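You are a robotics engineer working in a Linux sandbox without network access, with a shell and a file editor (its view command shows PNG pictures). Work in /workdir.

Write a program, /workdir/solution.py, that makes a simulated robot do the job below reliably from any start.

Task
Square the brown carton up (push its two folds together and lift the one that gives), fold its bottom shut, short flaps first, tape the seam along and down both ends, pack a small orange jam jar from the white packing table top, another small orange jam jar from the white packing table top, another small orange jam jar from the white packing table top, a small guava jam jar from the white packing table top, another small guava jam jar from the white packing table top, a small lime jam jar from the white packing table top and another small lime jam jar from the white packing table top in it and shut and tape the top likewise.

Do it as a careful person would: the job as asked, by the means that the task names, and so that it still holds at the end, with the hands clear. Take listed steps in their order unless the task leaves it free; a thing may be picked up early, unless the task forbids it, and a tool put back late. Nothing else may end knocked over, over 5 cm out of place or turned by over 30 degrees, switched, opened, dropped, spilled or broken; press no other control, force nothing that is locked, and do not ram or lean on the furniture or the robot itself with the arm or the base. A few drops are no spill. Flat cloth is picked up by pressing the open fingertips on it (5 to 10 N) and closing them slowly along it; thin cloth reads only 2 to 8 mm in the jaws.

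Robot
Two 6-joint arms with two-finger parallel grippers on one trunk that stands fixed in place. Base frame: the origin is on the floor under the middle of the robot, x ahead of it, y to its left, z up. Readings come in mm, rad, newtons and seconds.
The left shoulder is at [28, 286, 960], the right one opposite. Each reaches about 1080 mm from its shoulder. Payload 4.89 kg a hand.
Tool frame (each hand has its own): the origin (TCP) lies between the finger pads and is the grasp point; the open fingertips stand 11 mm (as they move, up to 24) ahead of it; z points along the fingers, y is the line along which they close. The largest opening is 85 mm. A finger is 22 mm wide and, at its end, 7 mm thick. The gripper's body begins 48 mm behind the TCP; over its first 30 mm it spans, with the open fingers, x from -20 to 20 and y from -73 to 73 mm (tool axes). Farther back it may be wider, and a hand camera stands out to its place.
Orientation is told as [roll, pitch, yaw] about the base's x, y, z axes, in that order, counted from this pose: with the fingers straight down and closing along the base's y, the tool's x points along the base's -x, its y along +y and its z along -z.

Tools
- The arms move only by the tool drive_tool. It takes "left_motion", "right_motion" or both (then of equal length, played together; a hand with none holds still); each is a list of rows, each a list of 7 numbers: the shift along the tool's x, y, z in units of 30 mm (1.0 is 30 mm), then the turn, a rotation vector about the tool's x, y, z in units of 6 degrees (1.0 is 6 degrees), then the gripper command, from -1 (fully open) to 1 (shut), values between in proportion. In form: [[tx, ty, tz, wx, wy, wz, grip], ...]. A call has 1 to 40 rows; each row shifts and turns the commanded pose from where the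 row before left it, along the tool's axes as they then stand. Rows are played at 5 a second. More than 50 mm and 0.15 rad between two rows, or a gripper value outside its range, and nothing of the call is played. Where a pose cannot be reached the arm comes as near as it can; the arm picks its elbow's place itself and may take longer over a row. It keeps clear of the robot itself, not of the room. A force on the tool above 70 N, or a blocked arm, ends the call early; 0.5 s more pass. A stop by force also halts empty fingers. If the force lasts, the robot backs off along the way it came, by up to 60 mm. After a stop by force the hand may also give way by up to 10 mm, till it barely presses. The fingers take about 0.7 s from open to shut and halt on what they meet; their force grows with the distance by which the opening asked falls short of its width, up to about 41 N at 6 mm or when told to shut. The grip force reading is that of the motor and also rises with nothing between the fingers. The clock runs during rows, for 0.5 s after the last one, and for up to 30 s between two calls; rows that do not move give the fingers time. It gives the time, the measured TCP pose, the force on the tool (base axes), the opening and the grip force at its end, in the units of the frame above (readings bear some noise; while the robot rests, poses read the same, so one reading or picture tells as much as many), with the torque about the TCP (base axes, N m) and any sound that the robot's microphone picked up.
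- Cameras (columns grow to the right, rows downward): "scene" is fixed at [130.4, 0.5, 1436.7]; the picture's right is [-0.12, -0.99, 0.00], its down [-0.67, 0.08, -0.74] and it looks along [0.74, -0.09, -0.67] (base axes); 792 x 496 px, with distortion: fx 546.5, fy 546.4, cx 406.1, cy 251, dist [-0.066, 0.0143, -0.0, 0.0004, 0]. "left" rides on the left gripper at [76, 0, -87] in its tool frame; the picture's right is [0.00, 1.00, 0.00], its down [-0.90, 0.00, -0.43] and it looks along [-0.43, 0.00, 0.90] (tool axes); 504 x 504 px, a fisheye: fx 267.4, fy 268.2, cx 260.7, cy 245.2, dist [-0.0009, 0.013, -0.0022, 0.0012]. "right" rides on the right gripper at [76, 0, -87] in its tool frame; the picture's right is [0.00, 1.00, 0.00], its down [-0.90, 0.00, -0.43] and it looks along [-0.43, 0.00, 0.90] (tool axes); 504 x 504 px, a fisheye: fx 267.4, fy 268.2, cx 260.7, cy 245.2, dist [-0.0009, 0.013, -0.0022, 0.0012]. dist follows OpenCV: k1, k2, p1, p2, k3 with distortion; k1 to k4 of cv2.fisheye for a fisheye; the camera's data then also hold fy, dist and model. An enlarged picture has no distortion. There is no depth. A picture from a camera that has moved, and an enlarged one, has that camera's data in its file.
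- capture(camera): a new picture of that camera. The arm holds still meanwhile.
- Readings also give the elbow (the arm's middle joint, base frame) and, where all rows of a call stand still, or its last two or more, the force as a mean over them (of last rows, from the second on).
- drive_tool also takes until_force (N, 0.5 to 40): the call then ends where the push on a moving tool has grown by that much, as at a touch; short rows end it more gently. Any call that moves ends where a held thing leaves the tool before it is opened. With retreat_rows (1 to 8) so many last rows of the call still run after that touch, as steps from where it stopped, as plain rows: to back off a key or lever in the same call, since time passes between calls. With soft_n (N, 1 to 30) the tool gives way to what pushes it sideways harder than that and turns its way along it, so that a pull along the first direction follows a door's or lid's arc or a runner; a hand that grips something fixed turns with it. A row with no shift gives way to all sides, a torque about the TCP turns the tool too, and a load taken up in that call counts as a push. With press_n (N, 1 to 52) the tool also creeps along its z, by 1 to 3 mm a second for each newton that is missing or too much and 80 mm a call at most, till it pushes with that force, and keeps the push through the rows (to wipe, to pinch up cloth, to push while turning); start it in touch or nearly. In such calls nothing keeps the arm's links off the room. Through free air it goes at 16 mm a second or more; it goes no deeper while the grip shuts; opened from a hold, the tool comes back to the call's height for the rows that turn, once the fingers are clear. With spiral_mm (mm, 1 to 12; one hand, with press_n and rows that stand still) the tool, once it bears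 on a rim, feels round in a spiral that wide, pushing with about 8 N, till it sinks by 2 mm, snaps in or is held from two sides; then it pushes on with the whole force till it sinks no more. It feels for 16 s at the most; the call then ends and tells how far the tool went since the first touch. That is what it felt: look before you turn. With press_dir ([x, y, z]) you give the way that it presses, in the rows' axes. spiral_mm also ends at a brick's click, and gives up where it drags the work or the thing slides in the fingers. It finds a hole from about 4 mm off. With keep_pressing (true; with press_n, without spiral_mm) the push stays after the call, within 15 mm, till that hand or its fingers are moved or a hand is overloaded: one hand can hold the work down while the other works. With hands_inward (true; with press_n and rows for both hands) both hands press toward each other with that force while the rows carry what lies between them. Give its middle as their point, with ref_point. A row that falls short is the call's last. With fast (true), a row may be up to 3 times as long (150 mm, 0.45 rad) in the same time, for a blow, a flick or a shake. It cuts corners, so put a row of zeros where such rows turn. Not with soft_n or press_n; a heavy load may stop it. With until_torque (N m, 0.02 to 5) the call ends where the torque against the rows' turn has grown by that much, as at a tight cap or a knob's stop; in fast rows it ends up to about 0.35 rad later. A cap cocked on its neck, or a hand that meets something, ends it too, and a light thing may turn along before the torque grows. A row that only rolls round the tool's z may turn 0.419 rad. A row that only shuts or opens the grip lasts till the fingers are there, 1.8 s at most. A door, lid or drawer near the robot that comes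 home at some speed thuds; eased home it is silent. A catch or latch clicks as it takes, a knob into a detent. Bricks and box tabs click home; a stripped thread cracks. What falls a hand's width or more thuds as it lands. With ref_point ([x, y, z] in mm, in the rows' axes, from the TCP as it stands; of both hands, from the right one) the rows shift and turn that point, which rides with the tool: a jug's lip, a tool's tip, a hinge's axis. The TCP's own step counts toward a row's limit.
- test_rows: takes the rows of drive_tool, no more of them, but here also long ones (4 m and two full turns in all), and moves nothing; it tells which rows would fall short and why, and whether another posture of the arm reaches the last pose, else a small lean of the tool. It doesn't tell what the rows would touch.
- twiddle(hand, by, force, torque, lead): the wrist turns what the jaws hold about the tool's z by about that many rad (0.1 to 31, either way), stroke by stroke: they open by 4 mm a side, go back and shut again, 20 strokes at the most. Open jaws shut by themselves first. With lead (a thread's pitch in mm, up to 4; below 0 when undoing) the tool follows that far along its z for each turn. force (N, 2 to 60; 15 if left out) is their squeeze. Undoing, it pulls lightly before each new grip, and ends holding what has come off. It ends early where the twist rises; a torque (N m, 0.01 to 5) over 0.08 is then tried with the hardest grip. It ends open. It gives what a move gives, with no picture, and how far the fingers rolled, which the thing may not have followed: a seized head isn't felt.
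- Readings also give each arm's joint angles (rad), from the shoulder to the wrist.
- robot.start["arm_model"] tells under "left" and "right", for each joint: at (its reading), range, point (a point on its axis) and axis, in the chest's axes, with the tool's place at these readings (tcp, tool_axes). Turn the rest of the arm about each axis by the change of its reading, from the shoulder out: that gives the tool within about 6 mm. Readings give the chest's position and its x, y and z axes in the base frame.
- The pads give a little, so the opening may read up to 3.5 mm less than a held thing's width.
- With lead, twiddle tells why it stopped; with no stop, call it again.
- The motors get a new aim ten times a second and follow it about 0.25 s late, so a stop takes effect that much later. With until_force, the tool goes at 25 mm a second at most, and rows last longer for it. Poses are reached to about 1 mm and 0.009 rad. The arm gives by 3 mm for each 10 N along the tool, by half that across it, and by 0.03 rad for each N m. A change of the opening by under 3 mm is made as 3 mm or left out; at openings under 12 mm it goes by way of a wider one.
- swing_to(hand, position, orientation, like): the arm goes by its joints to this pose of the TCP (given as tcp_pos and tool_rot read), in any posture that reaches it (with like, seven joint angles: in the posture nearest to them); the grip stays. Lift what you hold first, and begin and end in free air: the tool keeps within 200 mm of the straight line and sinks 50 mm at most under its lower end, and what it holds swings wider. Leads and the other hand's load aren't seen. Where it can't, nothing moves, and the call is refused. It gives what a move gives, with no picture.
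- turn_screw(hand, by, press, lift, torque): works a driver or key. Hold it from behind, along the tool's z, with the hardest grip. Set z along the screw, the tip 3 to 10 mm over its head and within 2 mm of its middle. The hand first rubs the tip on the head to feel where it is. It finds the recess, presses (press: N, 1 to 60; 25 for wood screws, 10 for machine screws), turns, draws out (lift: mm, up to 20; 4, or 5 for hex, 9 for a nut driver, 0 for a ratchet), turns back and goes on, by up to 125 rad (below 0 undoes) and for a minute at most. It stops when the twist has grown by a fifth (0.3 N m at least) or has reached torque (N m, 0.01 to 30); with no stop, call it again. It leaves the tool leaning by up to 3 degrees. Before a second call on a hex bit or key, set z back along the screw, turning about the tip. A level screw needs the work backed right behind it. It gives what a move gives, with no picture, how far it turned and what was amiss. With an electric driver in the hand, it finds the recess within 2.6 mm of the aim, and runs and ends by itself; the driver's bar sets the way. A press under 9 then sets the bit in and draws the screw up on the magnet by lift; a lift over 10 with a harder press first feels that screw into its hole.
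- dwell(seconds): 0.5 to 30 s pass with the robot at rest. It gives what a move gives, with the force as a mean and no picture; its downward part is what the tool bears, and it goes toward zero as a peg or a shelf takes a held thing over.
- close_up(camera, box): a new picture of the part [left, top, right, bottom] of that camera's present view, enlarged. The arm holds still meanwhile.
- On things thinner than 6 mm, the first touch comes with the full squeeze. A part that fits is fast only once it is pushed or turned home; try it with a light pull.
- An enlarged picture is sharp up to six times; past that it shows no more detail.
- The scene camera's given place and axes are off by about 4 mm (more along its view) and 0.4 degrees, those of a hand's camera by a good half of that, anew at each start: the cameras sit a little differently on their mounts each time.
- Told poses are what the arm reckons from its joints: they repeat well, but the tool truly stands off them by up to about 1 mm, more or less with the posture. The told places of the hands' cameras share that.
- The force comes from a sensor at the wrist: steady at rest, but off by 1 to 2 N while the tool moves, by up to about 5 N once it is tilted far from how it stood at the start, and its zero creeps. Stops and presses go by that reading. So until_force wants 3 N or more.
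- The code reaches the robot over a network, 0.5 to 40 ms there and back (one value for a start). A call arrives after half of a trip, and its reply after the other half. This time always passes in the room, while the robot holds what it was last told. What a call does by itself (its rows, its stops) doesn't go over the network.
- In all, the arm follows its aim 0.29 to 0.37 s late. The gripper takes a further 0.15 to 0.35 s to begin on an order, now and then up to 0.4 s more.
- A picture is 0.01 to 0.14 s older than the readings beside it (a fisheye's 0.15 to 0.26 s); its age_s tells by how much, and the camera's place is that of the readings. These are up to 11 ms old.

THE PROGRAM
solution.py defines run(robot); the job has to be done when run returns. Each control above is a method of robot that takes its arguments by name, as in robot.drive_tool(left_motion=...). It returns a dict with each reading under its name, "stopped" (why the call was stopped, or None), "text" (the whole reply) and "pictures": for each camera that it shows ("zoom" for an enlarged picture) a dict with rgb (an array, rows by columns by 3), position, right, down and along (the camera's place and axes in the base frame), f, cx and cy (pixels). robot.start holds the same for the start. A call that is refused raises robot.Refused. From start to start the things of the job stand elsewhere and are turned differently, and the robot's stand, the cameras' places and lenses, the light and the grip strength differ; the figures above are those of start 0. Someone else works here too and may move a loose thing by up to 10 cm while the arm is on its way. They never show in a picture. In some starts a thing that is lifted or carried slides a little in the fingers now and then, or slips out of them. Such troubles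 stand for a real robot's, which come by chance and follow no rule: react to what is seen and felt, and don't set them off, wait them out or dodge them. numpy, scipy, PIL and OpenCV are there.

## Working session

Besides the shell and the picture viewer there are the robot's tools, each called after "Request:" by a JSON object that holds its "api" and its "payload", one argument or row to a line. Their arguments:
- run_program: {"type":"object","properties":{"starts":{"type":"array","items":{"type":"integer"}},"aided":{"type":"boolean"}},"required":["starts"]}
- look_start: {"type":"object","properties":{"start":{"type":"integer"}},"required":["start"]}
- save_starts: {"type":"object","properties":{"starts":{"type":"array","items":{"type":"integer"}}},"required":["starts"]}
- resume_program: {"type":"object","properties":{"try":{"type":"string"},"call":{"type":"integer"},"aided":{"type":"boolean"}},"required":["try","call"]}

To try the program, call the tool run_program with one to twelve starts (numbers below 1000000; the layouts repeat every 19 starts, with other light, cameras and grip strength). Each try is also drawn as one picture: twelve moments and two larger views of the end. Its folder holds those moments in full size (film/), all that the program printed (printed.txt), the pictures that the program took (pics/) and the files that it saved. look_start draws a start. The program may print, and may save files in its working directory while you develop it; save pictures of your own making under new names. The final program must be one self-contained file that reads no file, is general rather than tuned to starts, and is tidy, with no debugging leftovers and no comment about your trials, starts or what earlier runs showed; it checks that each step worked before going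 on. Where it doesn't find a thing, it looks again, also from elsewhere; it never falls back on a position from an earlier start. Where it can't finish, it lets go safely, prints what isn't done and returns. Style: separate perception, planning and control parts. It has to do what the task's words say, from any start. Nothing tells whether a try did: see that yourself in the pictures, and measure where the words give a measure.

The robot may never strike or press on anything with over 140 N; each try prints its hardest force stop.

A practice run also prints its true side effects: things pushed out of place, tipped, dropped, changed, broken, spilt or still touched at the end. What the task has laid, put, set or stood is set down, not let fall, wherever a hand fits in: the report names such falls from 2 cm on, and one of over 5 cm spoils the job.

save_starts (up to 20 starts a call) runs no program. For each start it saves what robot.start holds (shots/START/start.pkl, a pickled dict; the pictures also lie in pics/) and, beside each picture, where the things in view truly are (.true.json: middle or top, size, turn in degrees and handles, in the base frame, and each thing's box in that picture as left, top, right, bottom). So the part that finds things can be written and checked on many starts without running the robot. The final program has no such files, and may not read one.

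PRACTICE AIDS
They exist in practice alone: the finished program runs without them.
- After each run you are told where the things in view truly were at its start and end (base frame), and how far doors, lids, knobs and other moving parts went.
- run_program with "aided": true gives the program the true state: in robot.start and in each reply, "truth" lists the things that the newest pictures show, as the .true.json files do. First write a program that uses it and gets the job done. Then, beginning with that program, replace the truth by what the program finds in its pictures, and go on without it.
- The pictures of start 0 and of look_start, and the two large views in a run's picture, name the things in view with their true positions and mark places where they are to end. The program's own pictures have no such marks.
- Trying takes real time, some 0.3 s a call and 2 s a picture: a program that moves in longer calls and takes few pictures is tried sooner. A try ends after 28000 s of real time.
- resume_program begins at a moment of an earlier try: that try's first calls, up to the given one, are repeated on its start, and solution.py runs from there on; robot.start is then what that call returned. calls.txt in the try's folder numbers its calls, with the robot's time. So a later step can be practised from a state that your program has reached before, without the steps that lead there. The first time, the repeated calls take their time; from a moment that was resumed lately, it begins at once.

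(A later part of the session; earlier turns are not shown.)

```bash
cd /workdir && W=200 ./lg 70
```

```text
/workdir/runs/042_start12
== 0 find the things @call 0 t=0
   jars v2 0->8 seen o4 g3 g3 l13 l6 o4 o4 l36
   survey ['carton'] frame [280.7 157.7 734.2] -44.9 leaflet [462.4 374.6   7.4] flat [327.2  52.   11.4] err [ 0.6 -7.5 59. ] max 61.4 bw=178 lw=2 gun [ 0.3  0.  -0.1]
[1] t=5  L p[181.5 235.3 245.9] f[ 0.   0.  -2.6] g85.1 R p[656.9 101.1 276. ] f[-1.1 -0.1 -0.9] g85.1 left joints allow a turn about the tool's z of: [2.967, -2.967] right joints allow a turn about t
   jars v4 0->7 seen l4 l3 g4 o2 g3 o2 o4
   survey [] frame [274.4 144.1 732. ] -43.8 leaflet [467.3 377.2   7.5] flat [312.8 118.9   8.7] err [ 0.7 -6.1  0.1] max 8.3 bw=178 lw=2 gun [ 1.9 -1.7 -0.4]
   plan feel the table l gun 22
[4] t=10  L p[ 59.4  50.1 113.6] f[0.5 0.1 0.8] g30.1 R p[653.8 102.8 278.1] f[-1.  -0.1 -0.7] g85.1 left joints allow a turn about the tool's z of: [2.618, -3.316]
[5] t=11 lower L p[59.6 50.3 48.1] f[-0.1  0.1  0.5] g30.1 R p[653.8 102.8 278.1] f[-1.1 -0.5 -0.9] g85.1 left joints allow a turn about the tool's z of: [2.618, -3.316]
[6] t=13 touch L p[60.2 50.3 31.8] f[0.4 0.1 0.4] g30.1 R p[653.8 102.9 278. ] f[-1.1 -0.8 -1. ] g85.1 left joints allow a turn about the tool's z of: [2.618, -3.316] stopped in row 8 (left hand): TOU
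[7] t=15 leave L p[ 59.4  50.  114.4] f[ 0.4 -0.1  0. ] g30.1 R p[653.7 102.8 278. ] f[-0.8 -0.3 -0.5] g85.1 left joints allow a turn about the tool's z of: [2.618, -3.316]
   jars v4 0->7 seen o2 l5 g3 g5 l5 o9 o1
   survey [] frame [284.3 162.5 740.1] -45.0 leaflet [459.2 364.9   7.2] flat [315.9 105.5   9.9] err [ 0.5 -1.8 -0. ] max 3.7 bw=178 lw=2 gun [ 1.3 -2.  -0.1]
== 1 square the carton up @call 7 t=15
   plan slide the carton l gun 55
[8] t=24  L p[261.9  95.9 117.1] f[0.2 0.2 0. ] g60.0 R p[483.7 135.  120.5] f[0.1 0.1 0.4] g60.5 left joints allow a turn about the tool's z of: [2.793, -3.142] right joints allow a turn about the to
[12] t=26 lower L p[261.4  96.3  35.6] f[0.1 0.1 0.3] g60.0 R p[483.5 134.6  39.2] f[-0.1 -0.1 -0.1] g60.5 left joints allow a turn about the tool's z of: [2.793, -3.142] right joints allow a turn abo
[13] t=27 press L p[261.3  95.9  28.1] f[-1.8  0.2  7.9] g60.5 R p[483.6 135.   30.9] f[-1.3 -0.9  7. ] g60.8 left joints allow a turn about the tool's z of: [2.793, -3.142] right joints allow a turn 
[14] t=28 slide L p[240.2  72.   27.9] f[3.2 2.1 5.3] g60.5 R p[451.7 148.1  31. ] f[ 1.7 -2.   5.2] g60.8 left joints allow a turn about the tool's z of: [2.967, -2.967] right joints allow a turn abo
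[15] t=30 leave L p[238.5  71.1  97.6] f[ 0.4  0.1 -0.2] g60.0 R p[450.2 148.2 100.9] f[-0.4 -0.7 -1. ] g60.5 left joints allow a turn about the tool's z of: [2.967, -2.967] right joints allow a turn 
[16] t=32  L p[283.8 177.7 250.4] f[ 0.2  0.2 -2.2] g60.0 R p[444.9  -3.2 223.7] f[-1.2  0.5 -0.3] g60.5 left joints allow a turn about the tool's z of: [3.142, -2.793] right joints allow a turn about
   carton v9 q0.95 [292.5  89.4  19.1] moved [ 2.1 -1.4 -0.9] c1.2 [ 0.4 -0.2 -0.7  1.5] | err [-0.5 -1.4  1.2] max 3.0 bw=178 lw=2
   jars v9 7->8 seen g6 l7 l9 o4 g3 o6 o43
   plan square the carton l gun 3
[19] t=35  L p[175.   48.5 104.9] f[0.2 0.4 0. ] g30.1 R p[541.6 175.5 105. ] f[-0.3 -0.3 -0.4] g30.4 left joints allow a turn about the tool's z of: [2.967, -2.967] right joints allow a turn about th
[23] t=36 lower L p[175.1  48.2  36.8] f[ 0.6 -0.3  0.5] g30.1 R p[542.2 175.8  37. ] f[-0.5  0.2  0.1] g30.4 left joints allow a turn about the tool's z of: [2.967, -2.967] right joints allow a turn 
[24] t=38 beside L p[175.5  48.2  25. ] f[0.2 0.1 0.8] g30.1 R p[542.2 176.2  25.5] f[-0.6  0.1 -0.2] g30.4 left joints allow a turn about the tool's z of: [2.967, -2.967] right joints allow a turn ab
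[25] t=39 beside L p[182.6  51.2  24.9] f[ 0.1 -0.3  0.4] g30.1 R p[542.2 176.2  25.1] f[-0.6 -0.6  0. ] g30.1 left joints allow a turn about the tool's z of: [2.967, -2.967]
[26] t=41 touch L p[181.4  51.   24.9] f[-0.6 -0.3 -0.4] g30.1 R p[532.3 172.7  25.5] f[ 0.2  0.5 -0.4] g30.4 right joints allow a turn about the tool's z of: [2.269, -3.665] stopped in row 7 (right h
[27] t=42 push L p[172.5  47.   25.2] f[-28.1  -9.6   8.4] g30.1 R p[522.4 166.1  29.2] f[32.2 10.5  0.3] g30.4 right joints allow a turn about the tool's z of: [2.269, -3.665]
[28] t=44 lift L p[178.5  48.7  24.8] f[-12.4  -4.9   3.6] g30.1 R p[525.  168.9  58. ] f[11.4  4.9  1. ] g30.4 left joints allow a turn about the tool's z of: [2.967, -2.967] right joints allow a tur
[29] t=48 open L p[253.7  75.5  28.7] f[-1.1  0.3 -2.8] g30.1 R p[480.4 153.8 151.1] f[1.3 0.3 0.1] g30.4 left joints allow a turn about the tool's z of: [2.967, -2.967] right joints allow a turn abou
[30] t=55 bend L p[310.3  94.9 181.4] f[-11.4  -2.9  -3.3] g30.1 R p[483.8 155.3 155.1] f[11.2  4.3  0. ] g30.4 left joints allow a turn about the tool's z of: [2.967, -2.967] right joints allow a tur
[31] t=60 back L p[253.7  75.8  29.1] f[-0.2  1.1 -1.9] g30.1 R p[480.2 154.3 151. ] f[0.1 0.1 0.4] g30.4 left joints allow a turn about the tool's z of: [2.967, -2.967] right joints allow a turn abou
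[32] t=61 leave L p[234.9  69.2  38.1] f[ 0.2  1.1 -1.6] g30.1 R p[518.1 167.1 150.9] f[-0.6  0.2 -0.7] g30.4 left joints allow a turn about the tool's z of: [2.967, -2.967] right joints allow a turn 
[33] t=63 leave L p[211.   61.1  98.2] f[ 0.1  0.8 -1.8] g30.1 R p[517.9 167.1 200.8] f[-0.6  0.2  0.1] g30.4 left joints allow a turn about the tool's z of: [2.967, -2.967] right joints allow a turn 
[34] t=66  L p[309.9 183.7 320.3] f[ 0.1  0.4 -1.6] g30.1 R p[469.    0.5 292.2] f[-1.1  0.5 -0.4] g30.4 left joints allow a turn about the tool's z of: [3.142, -2.793] right joints allow a turn about
   carton v14 q0.89 [376.  118.5  19.3] moved [-1.5  0.1  0.2] c85.7 [ 0.9  0.3 -0.9  3.5] | err [ 1.2 -0.2  1.3] max 2.6 bw=96 lw=84
   jars v14 8->9 seen o4 g5 g2 l6 l3 o4 o42 o145
== 2 stand the carton bottom up @call 36 t=66
[37] t=70  L p[310.2 183.3 320.3] f[-0.1  0.5 -1.9] g30.1 R p[ 546.1 -156.9  353.2] f[-0.6  0.1 -0.2] g30.4 right joints allow a turn about the tool's z of: [2.618, -3.491]
   plan stand the carton l self 31
[38] t=74  L p[329.4 -40.  137.9] f[-0.3  1.1  1.7] g49.9 R p[ 546.5 -157.   352.9] f[-0.9  0.4  0.5] g30.4 left joints allow a turn about the tool's z of: [1.92, -4.189]
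[41] t=77 reach L p[310.1  -2.4  58.2] f[0.2 1.1 1.8] g49.9 R p[ 546.4 -157.2  353. ] f[-0.4  0.1  0.1] g30.4 left joints allow a turn about the tool's z of: [1.745, -4.189]
[42] t=79 grip L p[310.1  -2.6  58.3] f[0.2 0.9 1.8] g3.5 R p[ 546.5 -157.3  353. ] f[-1.   0.3  0.1] g30.4 left joints allow a turn about the tool's z of: [1.745, -4.189]
[43] t=83 turn L p[382.5  38.3 216.7] f[-0.5  0.9 -3.8] g3.5 R p[ 546.5 -157.3  353. ] f[-1.   0.4  0.3] g30.4 left joints allow a turn about the tool's z of: [2.967, -2.967]
[44] t=84 set L p[382.6  38.1 211.8] f[-0.3  0.8 10.2] g3.5 R p[ 546.3 -157.4  353.1] f[-0.4  0.4  0.1] g30.4 left joints allow a turn about the tool's z of: [2.967, -2.967]
[45] t=87 grip L p[382.6  38.1 211.9] f[-0.1  1.1 -2.2] g40.0 R p[ 546.5 -157.3  353. ] f[-0.6 -0.   0.6] g30.4 left joints allow a turn about the tool's z of: [2.967, -2.967]
[46] t=88 leave L p[313.2  24.2 244.1] f[-0.4  0.8 -3.7] g40.0 R p[ 546.4 -157.4  352.9] f[-0.6  0.3  0.3] g30.4 left joints allow a turn about the tool's z of: [2.967, -2.967]
[47] t=91  L p[280.3 144.3 371.1] f[ 0.4 -0.1 -1.9] g40.0 R p[432.   22.4 332.8] f[-0.8  0.6  0.8] g30.1 left joints allow a turn about the tool's z of: [2.443, -3.491] right joints allow a turn about
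   carton v18 q0.82 [349.3 139.8 101.1] moved [-0.5 -9.4 -3.9] c90.2 [ 2.5  3.   1.7 -0.1] | err [-0.  -1.5  0.1] max 2.9 
   jars v18 9->9 seen g5 g3 l5 o5
== END 3 @call 49
```

```bash
cd /workdir && ls && wc -l src/*.py dev/*.py
```

```text
dev
lg
mont.py
mz
pics
runs
shots
solution.py
src
start0
view
   110 src/p0_geometry.py
   111 src/p1_model.py
   138 src/p2_room.py
   134 src/p3_things.py
   383 src/p4_plans.py
   120 src/p4b_layout.py
   209 src/p5a_views.py
   154 src/p5b_find.py
    85 src/p5c_scene.py
   115 src/p6_control.py
    70 src/p6b_mover.py
   330 src/p7_job.py
    13 dev/chk.py
   160 dev/devkit.py
     2 dev/final.py
    58 dev/kin.py
    24 dev/layouts.py
   194 dev/lib.py
    11 dev/ov.py
    16 dev/rect.py
   138 dev/steps.py
    29 dev/t_col.py
    42 dev/t_feas.py
    17 dev/t_feas2.py
    21 dev/t_hand.py
     9 dev/t_kinds.py
    14 dev/t_lay.py
    14 dev/t_leaf.py
     8 dev/t_model.py
    18 dev/t_pick.py
    12 dev/t_prof.py
     7 dev/t_show.py
    24 dev/t_start.py
    25 dev/t_table.py
    18 dev/tablefit.py
  2833 total
```

```bash
cd /workdir && cat src/p7_job.py
```

```text
# ----------------------------------------------------------------------------
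# The job: its steps, each with its check
# ----------------------------------------------------------------------------

class Job:
    TRIES = 4
    FIRM = (1.0, 1, 1, 1, 1)          # how well the corner and the upper flaps are known, in degrees

    def __init__(self, hands):
        self.hands, self.room = hands, Room(hands.chest())
        self.scene, self.mover, self.layout = Scene(hands, self.room), Mover(hands, self.room), Layout(self.room)

    def steps(self):
        return [('find the things', self.survey),
                ('square the carton up', self.square),
                ('stand the carton bottom up', self.stand),
                ('fold the bottom shut', self.fold),
                ('tape the bottom', self.tape),
                ('turn the carton over', self.turn_over),
                ('open the top flaps', self.spread),
                *[(f'pack jar {i + 1} ({kind})', functools.partial(self.pack, kind, slot))
                  for i, (kind, slot) in enumerate(zip(JAR_ORDER, JAR_SLOTS))],
                ('fold the top shut', self.fold),
                ('tape the top', self.tape)]

    # Looking

    def survey(self):
        scene, hands = self.scene, self.hands
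        scene.reframe(shift(z=hands.chest()[2, 3] - 220))
        views = [scene.view(camera, picture) for camera, picture in hands.reply['pictures'].items()]
        scene.reframe(search_table(views), views)
        scene.survey(views, 20)
        for left, right in (((260, 180), (620, 190)), ((120, 200), (450, 150)), ((400, 300), (660, 280))):
            self.mover.look({'left': vec(*left, 0), 'right': vec(*right, 30)})
            views += [scene.view(h) for h in HANDS]
            doubts = scene.survey(views, 20)
            if not doubts:
                break
        else:
            raise Trouble(f'these are not found: {", ".join(doubts)}')
        plan = self.mover.begin(self.mover.choose(itertools.chain(*map(feel_plans, HANDS)), 'feel the table'))
        if not hands.play(plan, 'lower', 'touch'):
            raise Trouble('the table is not felt')
        (hand,) = plan.gaps
        height = hands.pose(hand)[2, 3] - tip_length(hands.gap(hand))
        hands.play(plan, 'leave')
        scene.reframe(shift(z=height), views)
        scene.survey(views, 0.01)

    def observe(self, expected=None, loose=FIRM, free=HANDS):
        """Look at the carton with the hands that are free, from elsewhere too if it is not found."""
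        expected = expected or self.scene.carton
        self.scene.update(carton=expected)
        views = []
        for off in ((0, 0, 0), (60, 60, 60), (-60, -40, 100)):
            self.mover.look(dict.fromkeys(free, expected.middle[:3, 3] + off))
            views += [self.scene.view(h) for h in free]
            if self.scene.see_carton(views, expected, loose):
                self.scene.see_jars(views)
                return views
        raise Trouble('the carton is not found as it should be')

    def approach(self, plans, what, loose=FIRM):
        """Bring the hands to the start of a step on the carton; if it has been moved meanwhile, plan anew."""
        for _ in range(self.TRIES):
            plan = self.mover.begin(self.mover.choose(plans(self.scene.carton), what))
            if self.stayed([self.scene.view(camera) for camera in (*plan.gaps, 'scene')]):
                return plan
            self.observe(loose=loose)
        raise Trouble('the carton does not stay in its place')

    def stayed(self, views):
        return True

    # Squaring and standing the carton

    def square(self):
        for _ in range(self.TRIES):
            self.slide_clear()
            plan = self.approach(lambda carton: square_plans(carton.place), 'square the carton')
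            flat, hands = self.scene.carton, self.hands
            if hands.play(plan, 'lower', 'beside', 'touch'):
                slack = (inv(flat.place) @ (fold_tips(flat.place, 2, 0, 0, (0, 0))['right'] - hands.aim('right')))[0, 3]
                hands.play(square_plan(flat.place, plan.notes['spins'], slack), 'push', 'lift', 'open', 'bend', 'back', 'leave')
                self.observe(flat.but(place=flat.place @ shift(SQUARE_SHIFT), corner=84), (8, 2, 2, 2, 2))
                if self.scene.carton.corner > 70:
                    return
            else:
                hands.move(plan.start)
                self.observe()
        raise Trouble('the carton does not stay open')

    def slide_clear(self):
        """Slide the flat carton to where the hands have room at both its folds."""
        goal, margin = self.layout.squaring_place(self.scene.carton.place)
        if goal is None:
            raise Trouble('there is no room to square the carton')
        for _ in range(self.TRIES):
            if self.room.best(square_plans(self.scene.carton.place))[1] > margin - 4:
                return
            self.hands.play(self.approach(lambda carton: slide_plans(carton.place, goal), 'slide the carton'))
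            self.observe(self.scene.carton.but(place=goal))

    def stand(self):
        hands, lying = self.hands, self.scene.carton
        place, _ = self.layout.bottom_place(lying.place, lying.corner)
        if place is None:
            raise Trouble('there is no room to fold the bottom')
        plan = self.approach(lambda c: self.layout.standing(lying_middle(c.place, c.corner), place, c.corner)[:1], 'stand the carton')
        hands.play(plan, 'reach')
        hands.grip({'left': 0}, 2)
        hands.play(plan, 'turn', 'set')
        hands.grip({'left': 40}, 2)
        hands.play(plan, 'leave')
        self.observe(Carton(place, 0, lying.corner), (5, 3, 3, 3, 3))

    # Folding and taping

    def fold(self):
        """Fold the upper flaps, the short ones first; the right hand then stays on the long ones."""
        hands, mover, scene = self.hands, self.mover, self.scene
        opened = max(0.0, -min(scene.carton.upper)) if scene.carton.lower == SHUT else 0.0
        short = self.approach(lambda carton: short_flap_plans(carton.top, opened), 'fold the short flaps')
        hands.play(short, 'lower', 'fold', 'bridge', 'leave')
        self.observe(scene.carton.but(upper=(97, 97, *scene.carton.upper[2:])), (3, 1, 1, 4, 4), ['left'])
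        left = mover.begin(mover.choose(left_flap_plans(scene.carton.top, opened), 'fold the left flap', True))
        hands.play(left, 'lower', 'fold', 'press')
        hands.play(short, 'release')
        scene.update(carton=scene.carton.but(upper=(90, 90, scene.carton.upper[2], 90)))
        self.holder = mover.begin(mover.choose(right_flap_plans(scene.carton.top, opened), 'fold the right flap', True))
        hands.play(self.holder, 'lower', 'fold', 'hold')
        hands.play(left, 'leave')
        self.observe(scene.carton.but(upper=SHUT, corner=89), (2, 1, 1, 1, 1), ['left'])

    def take_gun(self, grip):
        """Returns where the gun lay."""
        hands, mover, scene = self.hands, self.mover, self.scene
        for _ in range(self.TRIES):
            expected = scene.gun
            mover.begin(mover.choose([gun_plan(expected, grip)], 'take the gun', True))
            if not scene.see_gun([scene.view('left')]):
                mover.look({'left': expected[:3, 3]})
                scene.see_gun([scene.view('left')])
            elif apart(scene.gun, expected) < 15:
                home, plan = scene.gun, gun_plan(scene.gun, grip)
                hands.move(plan.start)
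                hands.play(plan, 'reach')
                hands.grip({'left': 0}, 2)
                if 19 < hands.gap('left') < 26:
                    hands.play(plan, 'lift')
                    scene.update(gun=None)
                    mover.held['left'] = carried(grip, GUN_PARTS)
                    return home
                hands.grip({'left': 55})
                hands.move(plan.start)
        raise Trouble('the gun is not in the hand')

    def gun_grip(self, grip):
        """How the gun sits in the hand now."""
        grip, sure = find_gun_in_hand(self.scene.view('left'), self.hands.pose('left'), grip)
        if sure < self.scene.SURE or self.hands.gap('left') < 15:
            raise Trouble('the gun is no longer in the hand')
        self.mover.held['left'] = carried(grip, GUN_PARTS)
        return grip

    def return_gun(self, home, grip):
        hands = self.hands
        self.mover.travel({'left': shift(z=60) @ home @ grip})
        grip = self.gun_grip(grip)
        hands.move({'left': [shift(z=60) @ home @ grip, shift(z=14) @ home @ grip]}, speed=80)
        hands.move({'left': shift(z=-8) @ home @ grip}, speed=15, until_force=3)
        hands.grip({'left': 55}, 2)
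        del self.mover.held['left']
        hands.move({'left': hands.aim('left') @ shift(z=-90)})
        self.scene.update(gun=home)

    def tape(self):
        hands, top = self.hands, self.scene.carton.top
        room = self.room.without('gun')
        grip = max(GUN_GRIPS, key=lambda g: min(room.best([tape_plan(top, drooped(g, a))])[1] for a in (0, 7)))
        home = self.take_gun(grip)
        grip = self.lay_tape(top, grip)
        hands.play(self.holder, 'leave')
        self.return_gun(home, grip)
        self.observe()

    def lay_tape(self, top, grip):
        """One strip from the near wall to the far one; the roller's push is set right by feel on each face."""
        hands = self.hands
        hands.play(self.mover.begin(tape_plan(top, drooped(grip, 3))), 'near')
        grip = self.gun_grip(grip)
        hands.play(tape_plan(top, grip), 'near')
        free = hands.force('left')
        for before, stroke in (((), 'on'), (('up',), 'top'), (('join', 'aside', 'along', 'over'), 'round')):
            for name in before:
                hands.play(self.holder if name == 'aside' else tape_plan(top, grip), name)
            tilt, normal, wanted = ROLLER_PUSHES[stroke]
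            outward = top[:3, :3] @ (normal[0], 0, normal[1])
            for _ in range(self.TRIES):
                hands.play(tape_plan(top, grip), stroke)
                excess = (hands.force('left') - free) @ outward - wanted
                if abs(excess) < 1.3:
                    break
                top = pose(outward * np.clip(excess * (roller_give(tilt, normal) @ normal), -4, 4)) @ top
        plan = tape_plan(top, grip)
        hands.play(plan, 'down')
        hands.heard = ''
        for tilt in CUT_TILTS:
            if 'snap' not in hands.heard:
                hands.play(plan, f'cut {tilt}')
        hands.play(plan, 'leave')
        return grip

    # Turning the carton over and opening its top

    def turn_over(self):
        goal, _ = self.layout.top_place()
        if goal is None:
            raise Trouble('there is no room to pack the carton')
        pitch = 0
        for _ in range(2 * self.TRIES):
            carry = self.layout.turning(self.scene.carton.place, pitch, goal)
            if carry is None:
                break
            plan = self.approach(lambda c: self.layout.carrying(Carry(c.place, carry.goal, carry.pitches))[:1], 'carry the carton')
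            self.hands.play(plan)
            pitch = carry.pitches[1]
            self.observe(Carton(carry.goal, lower=SHUT) if abs(pitch) == 180 else Carton(carry.goal, pitch, upper=SHUT))
            if abs(pitch) == 180 and apart(self.scene.carton.place, goal) < 15:
                return
        raise Trouble('there is no room to turn the carton over')

    def spread(self):
        for pair in SPREAD_PAIRS:
            self.hands.play(self.approach(lambda carton: spread_plans(carton.top, pair), 'open the top flaps'))
            upper = [-SPREAD_REST if flap in pair else angle for flap, angle in zip(FLAPS, self.scene.carton.upper)]
            self.observe(self.scene.carton.but(upper=tuple(upper)), (1, 8, 8, 8, 8))

    # Packing

    def take_jar(self, kind, near=None):
        """Take a jar of this kind, the one at near if that is given; returns the grip on it."""
        hands, mover, scene = self.hands, self.mover, self.scene
        for attempt in range(2 * self.TRIES):
            places = sorted((p for k, p in scene.jars if k == kind), key=lambda p: np.linalg.norm(p - self.room.arms['right'].place))
            if near is not None:
                places = sorted(places, key=lambda p: np.linalg.norm(p - near))[:1]
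            if not places:
                mover.look({'right': vec(*((620, 190), (450, 280), (680, 330))[attempt % 3], 30)})
                scene.see_jars([scene.view('right')])
                continue
            place, plan = self.easiest_pick(places)
            mover.begin(plan)
            seen = [p for k, p in scene.see_jars([scene.view('right')]) if k == kind and np.linalg.norm(p - place) < 12]
            if not seen:
                continue
            grip = plan.notes['grip']
            plan = pick_plan('right', seen[0], grip)
            hands.move(plan.start)
            if not hands.play(plan, 'reach'):
                hands.grip({'right': 0}, 2)
                if 36 < hands.gap('right') < 45:
                    hands.play(plan, 'lift')
                    scene.update(jars=[jar for jar in scene.jars if jar[1] is not seen[0]])
                    mover.held['right'] = jar_parts(grip)
                    return grip
                hands.grip({'right': 64})
            hands.move(plan.start)
        raise Trouble(f'no {kind} jar could be taken')

    def easiest_pick(self, places):
        """Of the jars at these places, the one that the hand takes with the least lean, and its plan."""
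        best, first = (None, None, -np.inf), heading(self.hands.aim('right') @ turn(DOWN))
        for lean, place in itertools.product((0, 15, 30, 45), places):
            room = self.room.without('jars')
            room.solids['jars'] = jar_solids([p for _, p in self.scene.jars if p is not place])
            plan, margin = room.best(pick_plans('right', place, {lean, -lean}, first))
            if margin > best[2] + 1:
                best = place, plan, margin
            if best[2] > 3:
                break
        if best[2] < self.mover.LEAST:
            raise Trouble('there is no room to take a jar')
        if self.room.margin(best[1], others=self.mover.others()) < self.room.margin(best[1]) - 1:
            self.mover.make_way('left', best[1])
        return best[:2]

    def set_down(self, plan):
        """Lower the held jar and let go of it, unless it meets something on the way; tells whether it stands."""
        hands = self.hands
        hands.play(plan, 'lower', 'set')
        if hands.pose('right')[2, 3] > plan.notes['at'][2, 3] + 9:
            hands.move(plan.start)
            return False
        hands.grip({'right': 49}, 2)
        del self.mover.held['right']
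        hands.play(plan, 'leave')
        return True

    def set_aside(self, kind, grip):
        """Stand the held jar on a free spot where the hand can take it from straight above; returns the spot."""
        def putting(spot):
            return put_plans('right', shift(*spot), grip, range(0, 360, 30), 75, ('table',))

        now = self.hands.aim('right')[:3, 3]
        spots = sorted(grid(range(420, 721, 30), range(50, 291, 30), 0), key=lambda p: np.linalg.norm(p - now))
        spot, _ = roomiest(spots, [lambda p: min(s.distance(p + 26 * UP) for s in self.obstacles()) - 55,
                                   lambda p: self.room.best(pick_plans('right', p, (0,)))[1],
                                   lambda p: self.room.best(putting(p))[1]])
        if spot is None or not self.set_down(self.mover.begin(self.mover.choose(putting(spot), 'set a jar aside'))):
            raise Trouble('a jar could not be set aside')
        self.scene.update(jars=self.scene.jars + [(kind, spot)])
        return spot

    def obstacles(self):
        return itertools.chain(*self.room.without('table').solids.values())

    def pack(self, kind, slot):
        grip = self.take_jar(kind)
        if grip[2, 2] > -0.99:
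            grip = self.take_jar(kind, self.set_aside(kind, grip))
        for _ in range(self.TRIES):
            self.mover.begin(self.mover.choose(pack_plans('right', self.scene.carton.top, slot), 'pack a jar'))
            self.observe(loose=(1, 4, 4, 4, 4), free=['left'])
            if self.set_down(self.mover.begin(self.mover.choose(pack_plans('right', self.scene.carton.top, slot), 'pack a jar'))):
                return
        raise Trouble('a jar does not go into its place')
```

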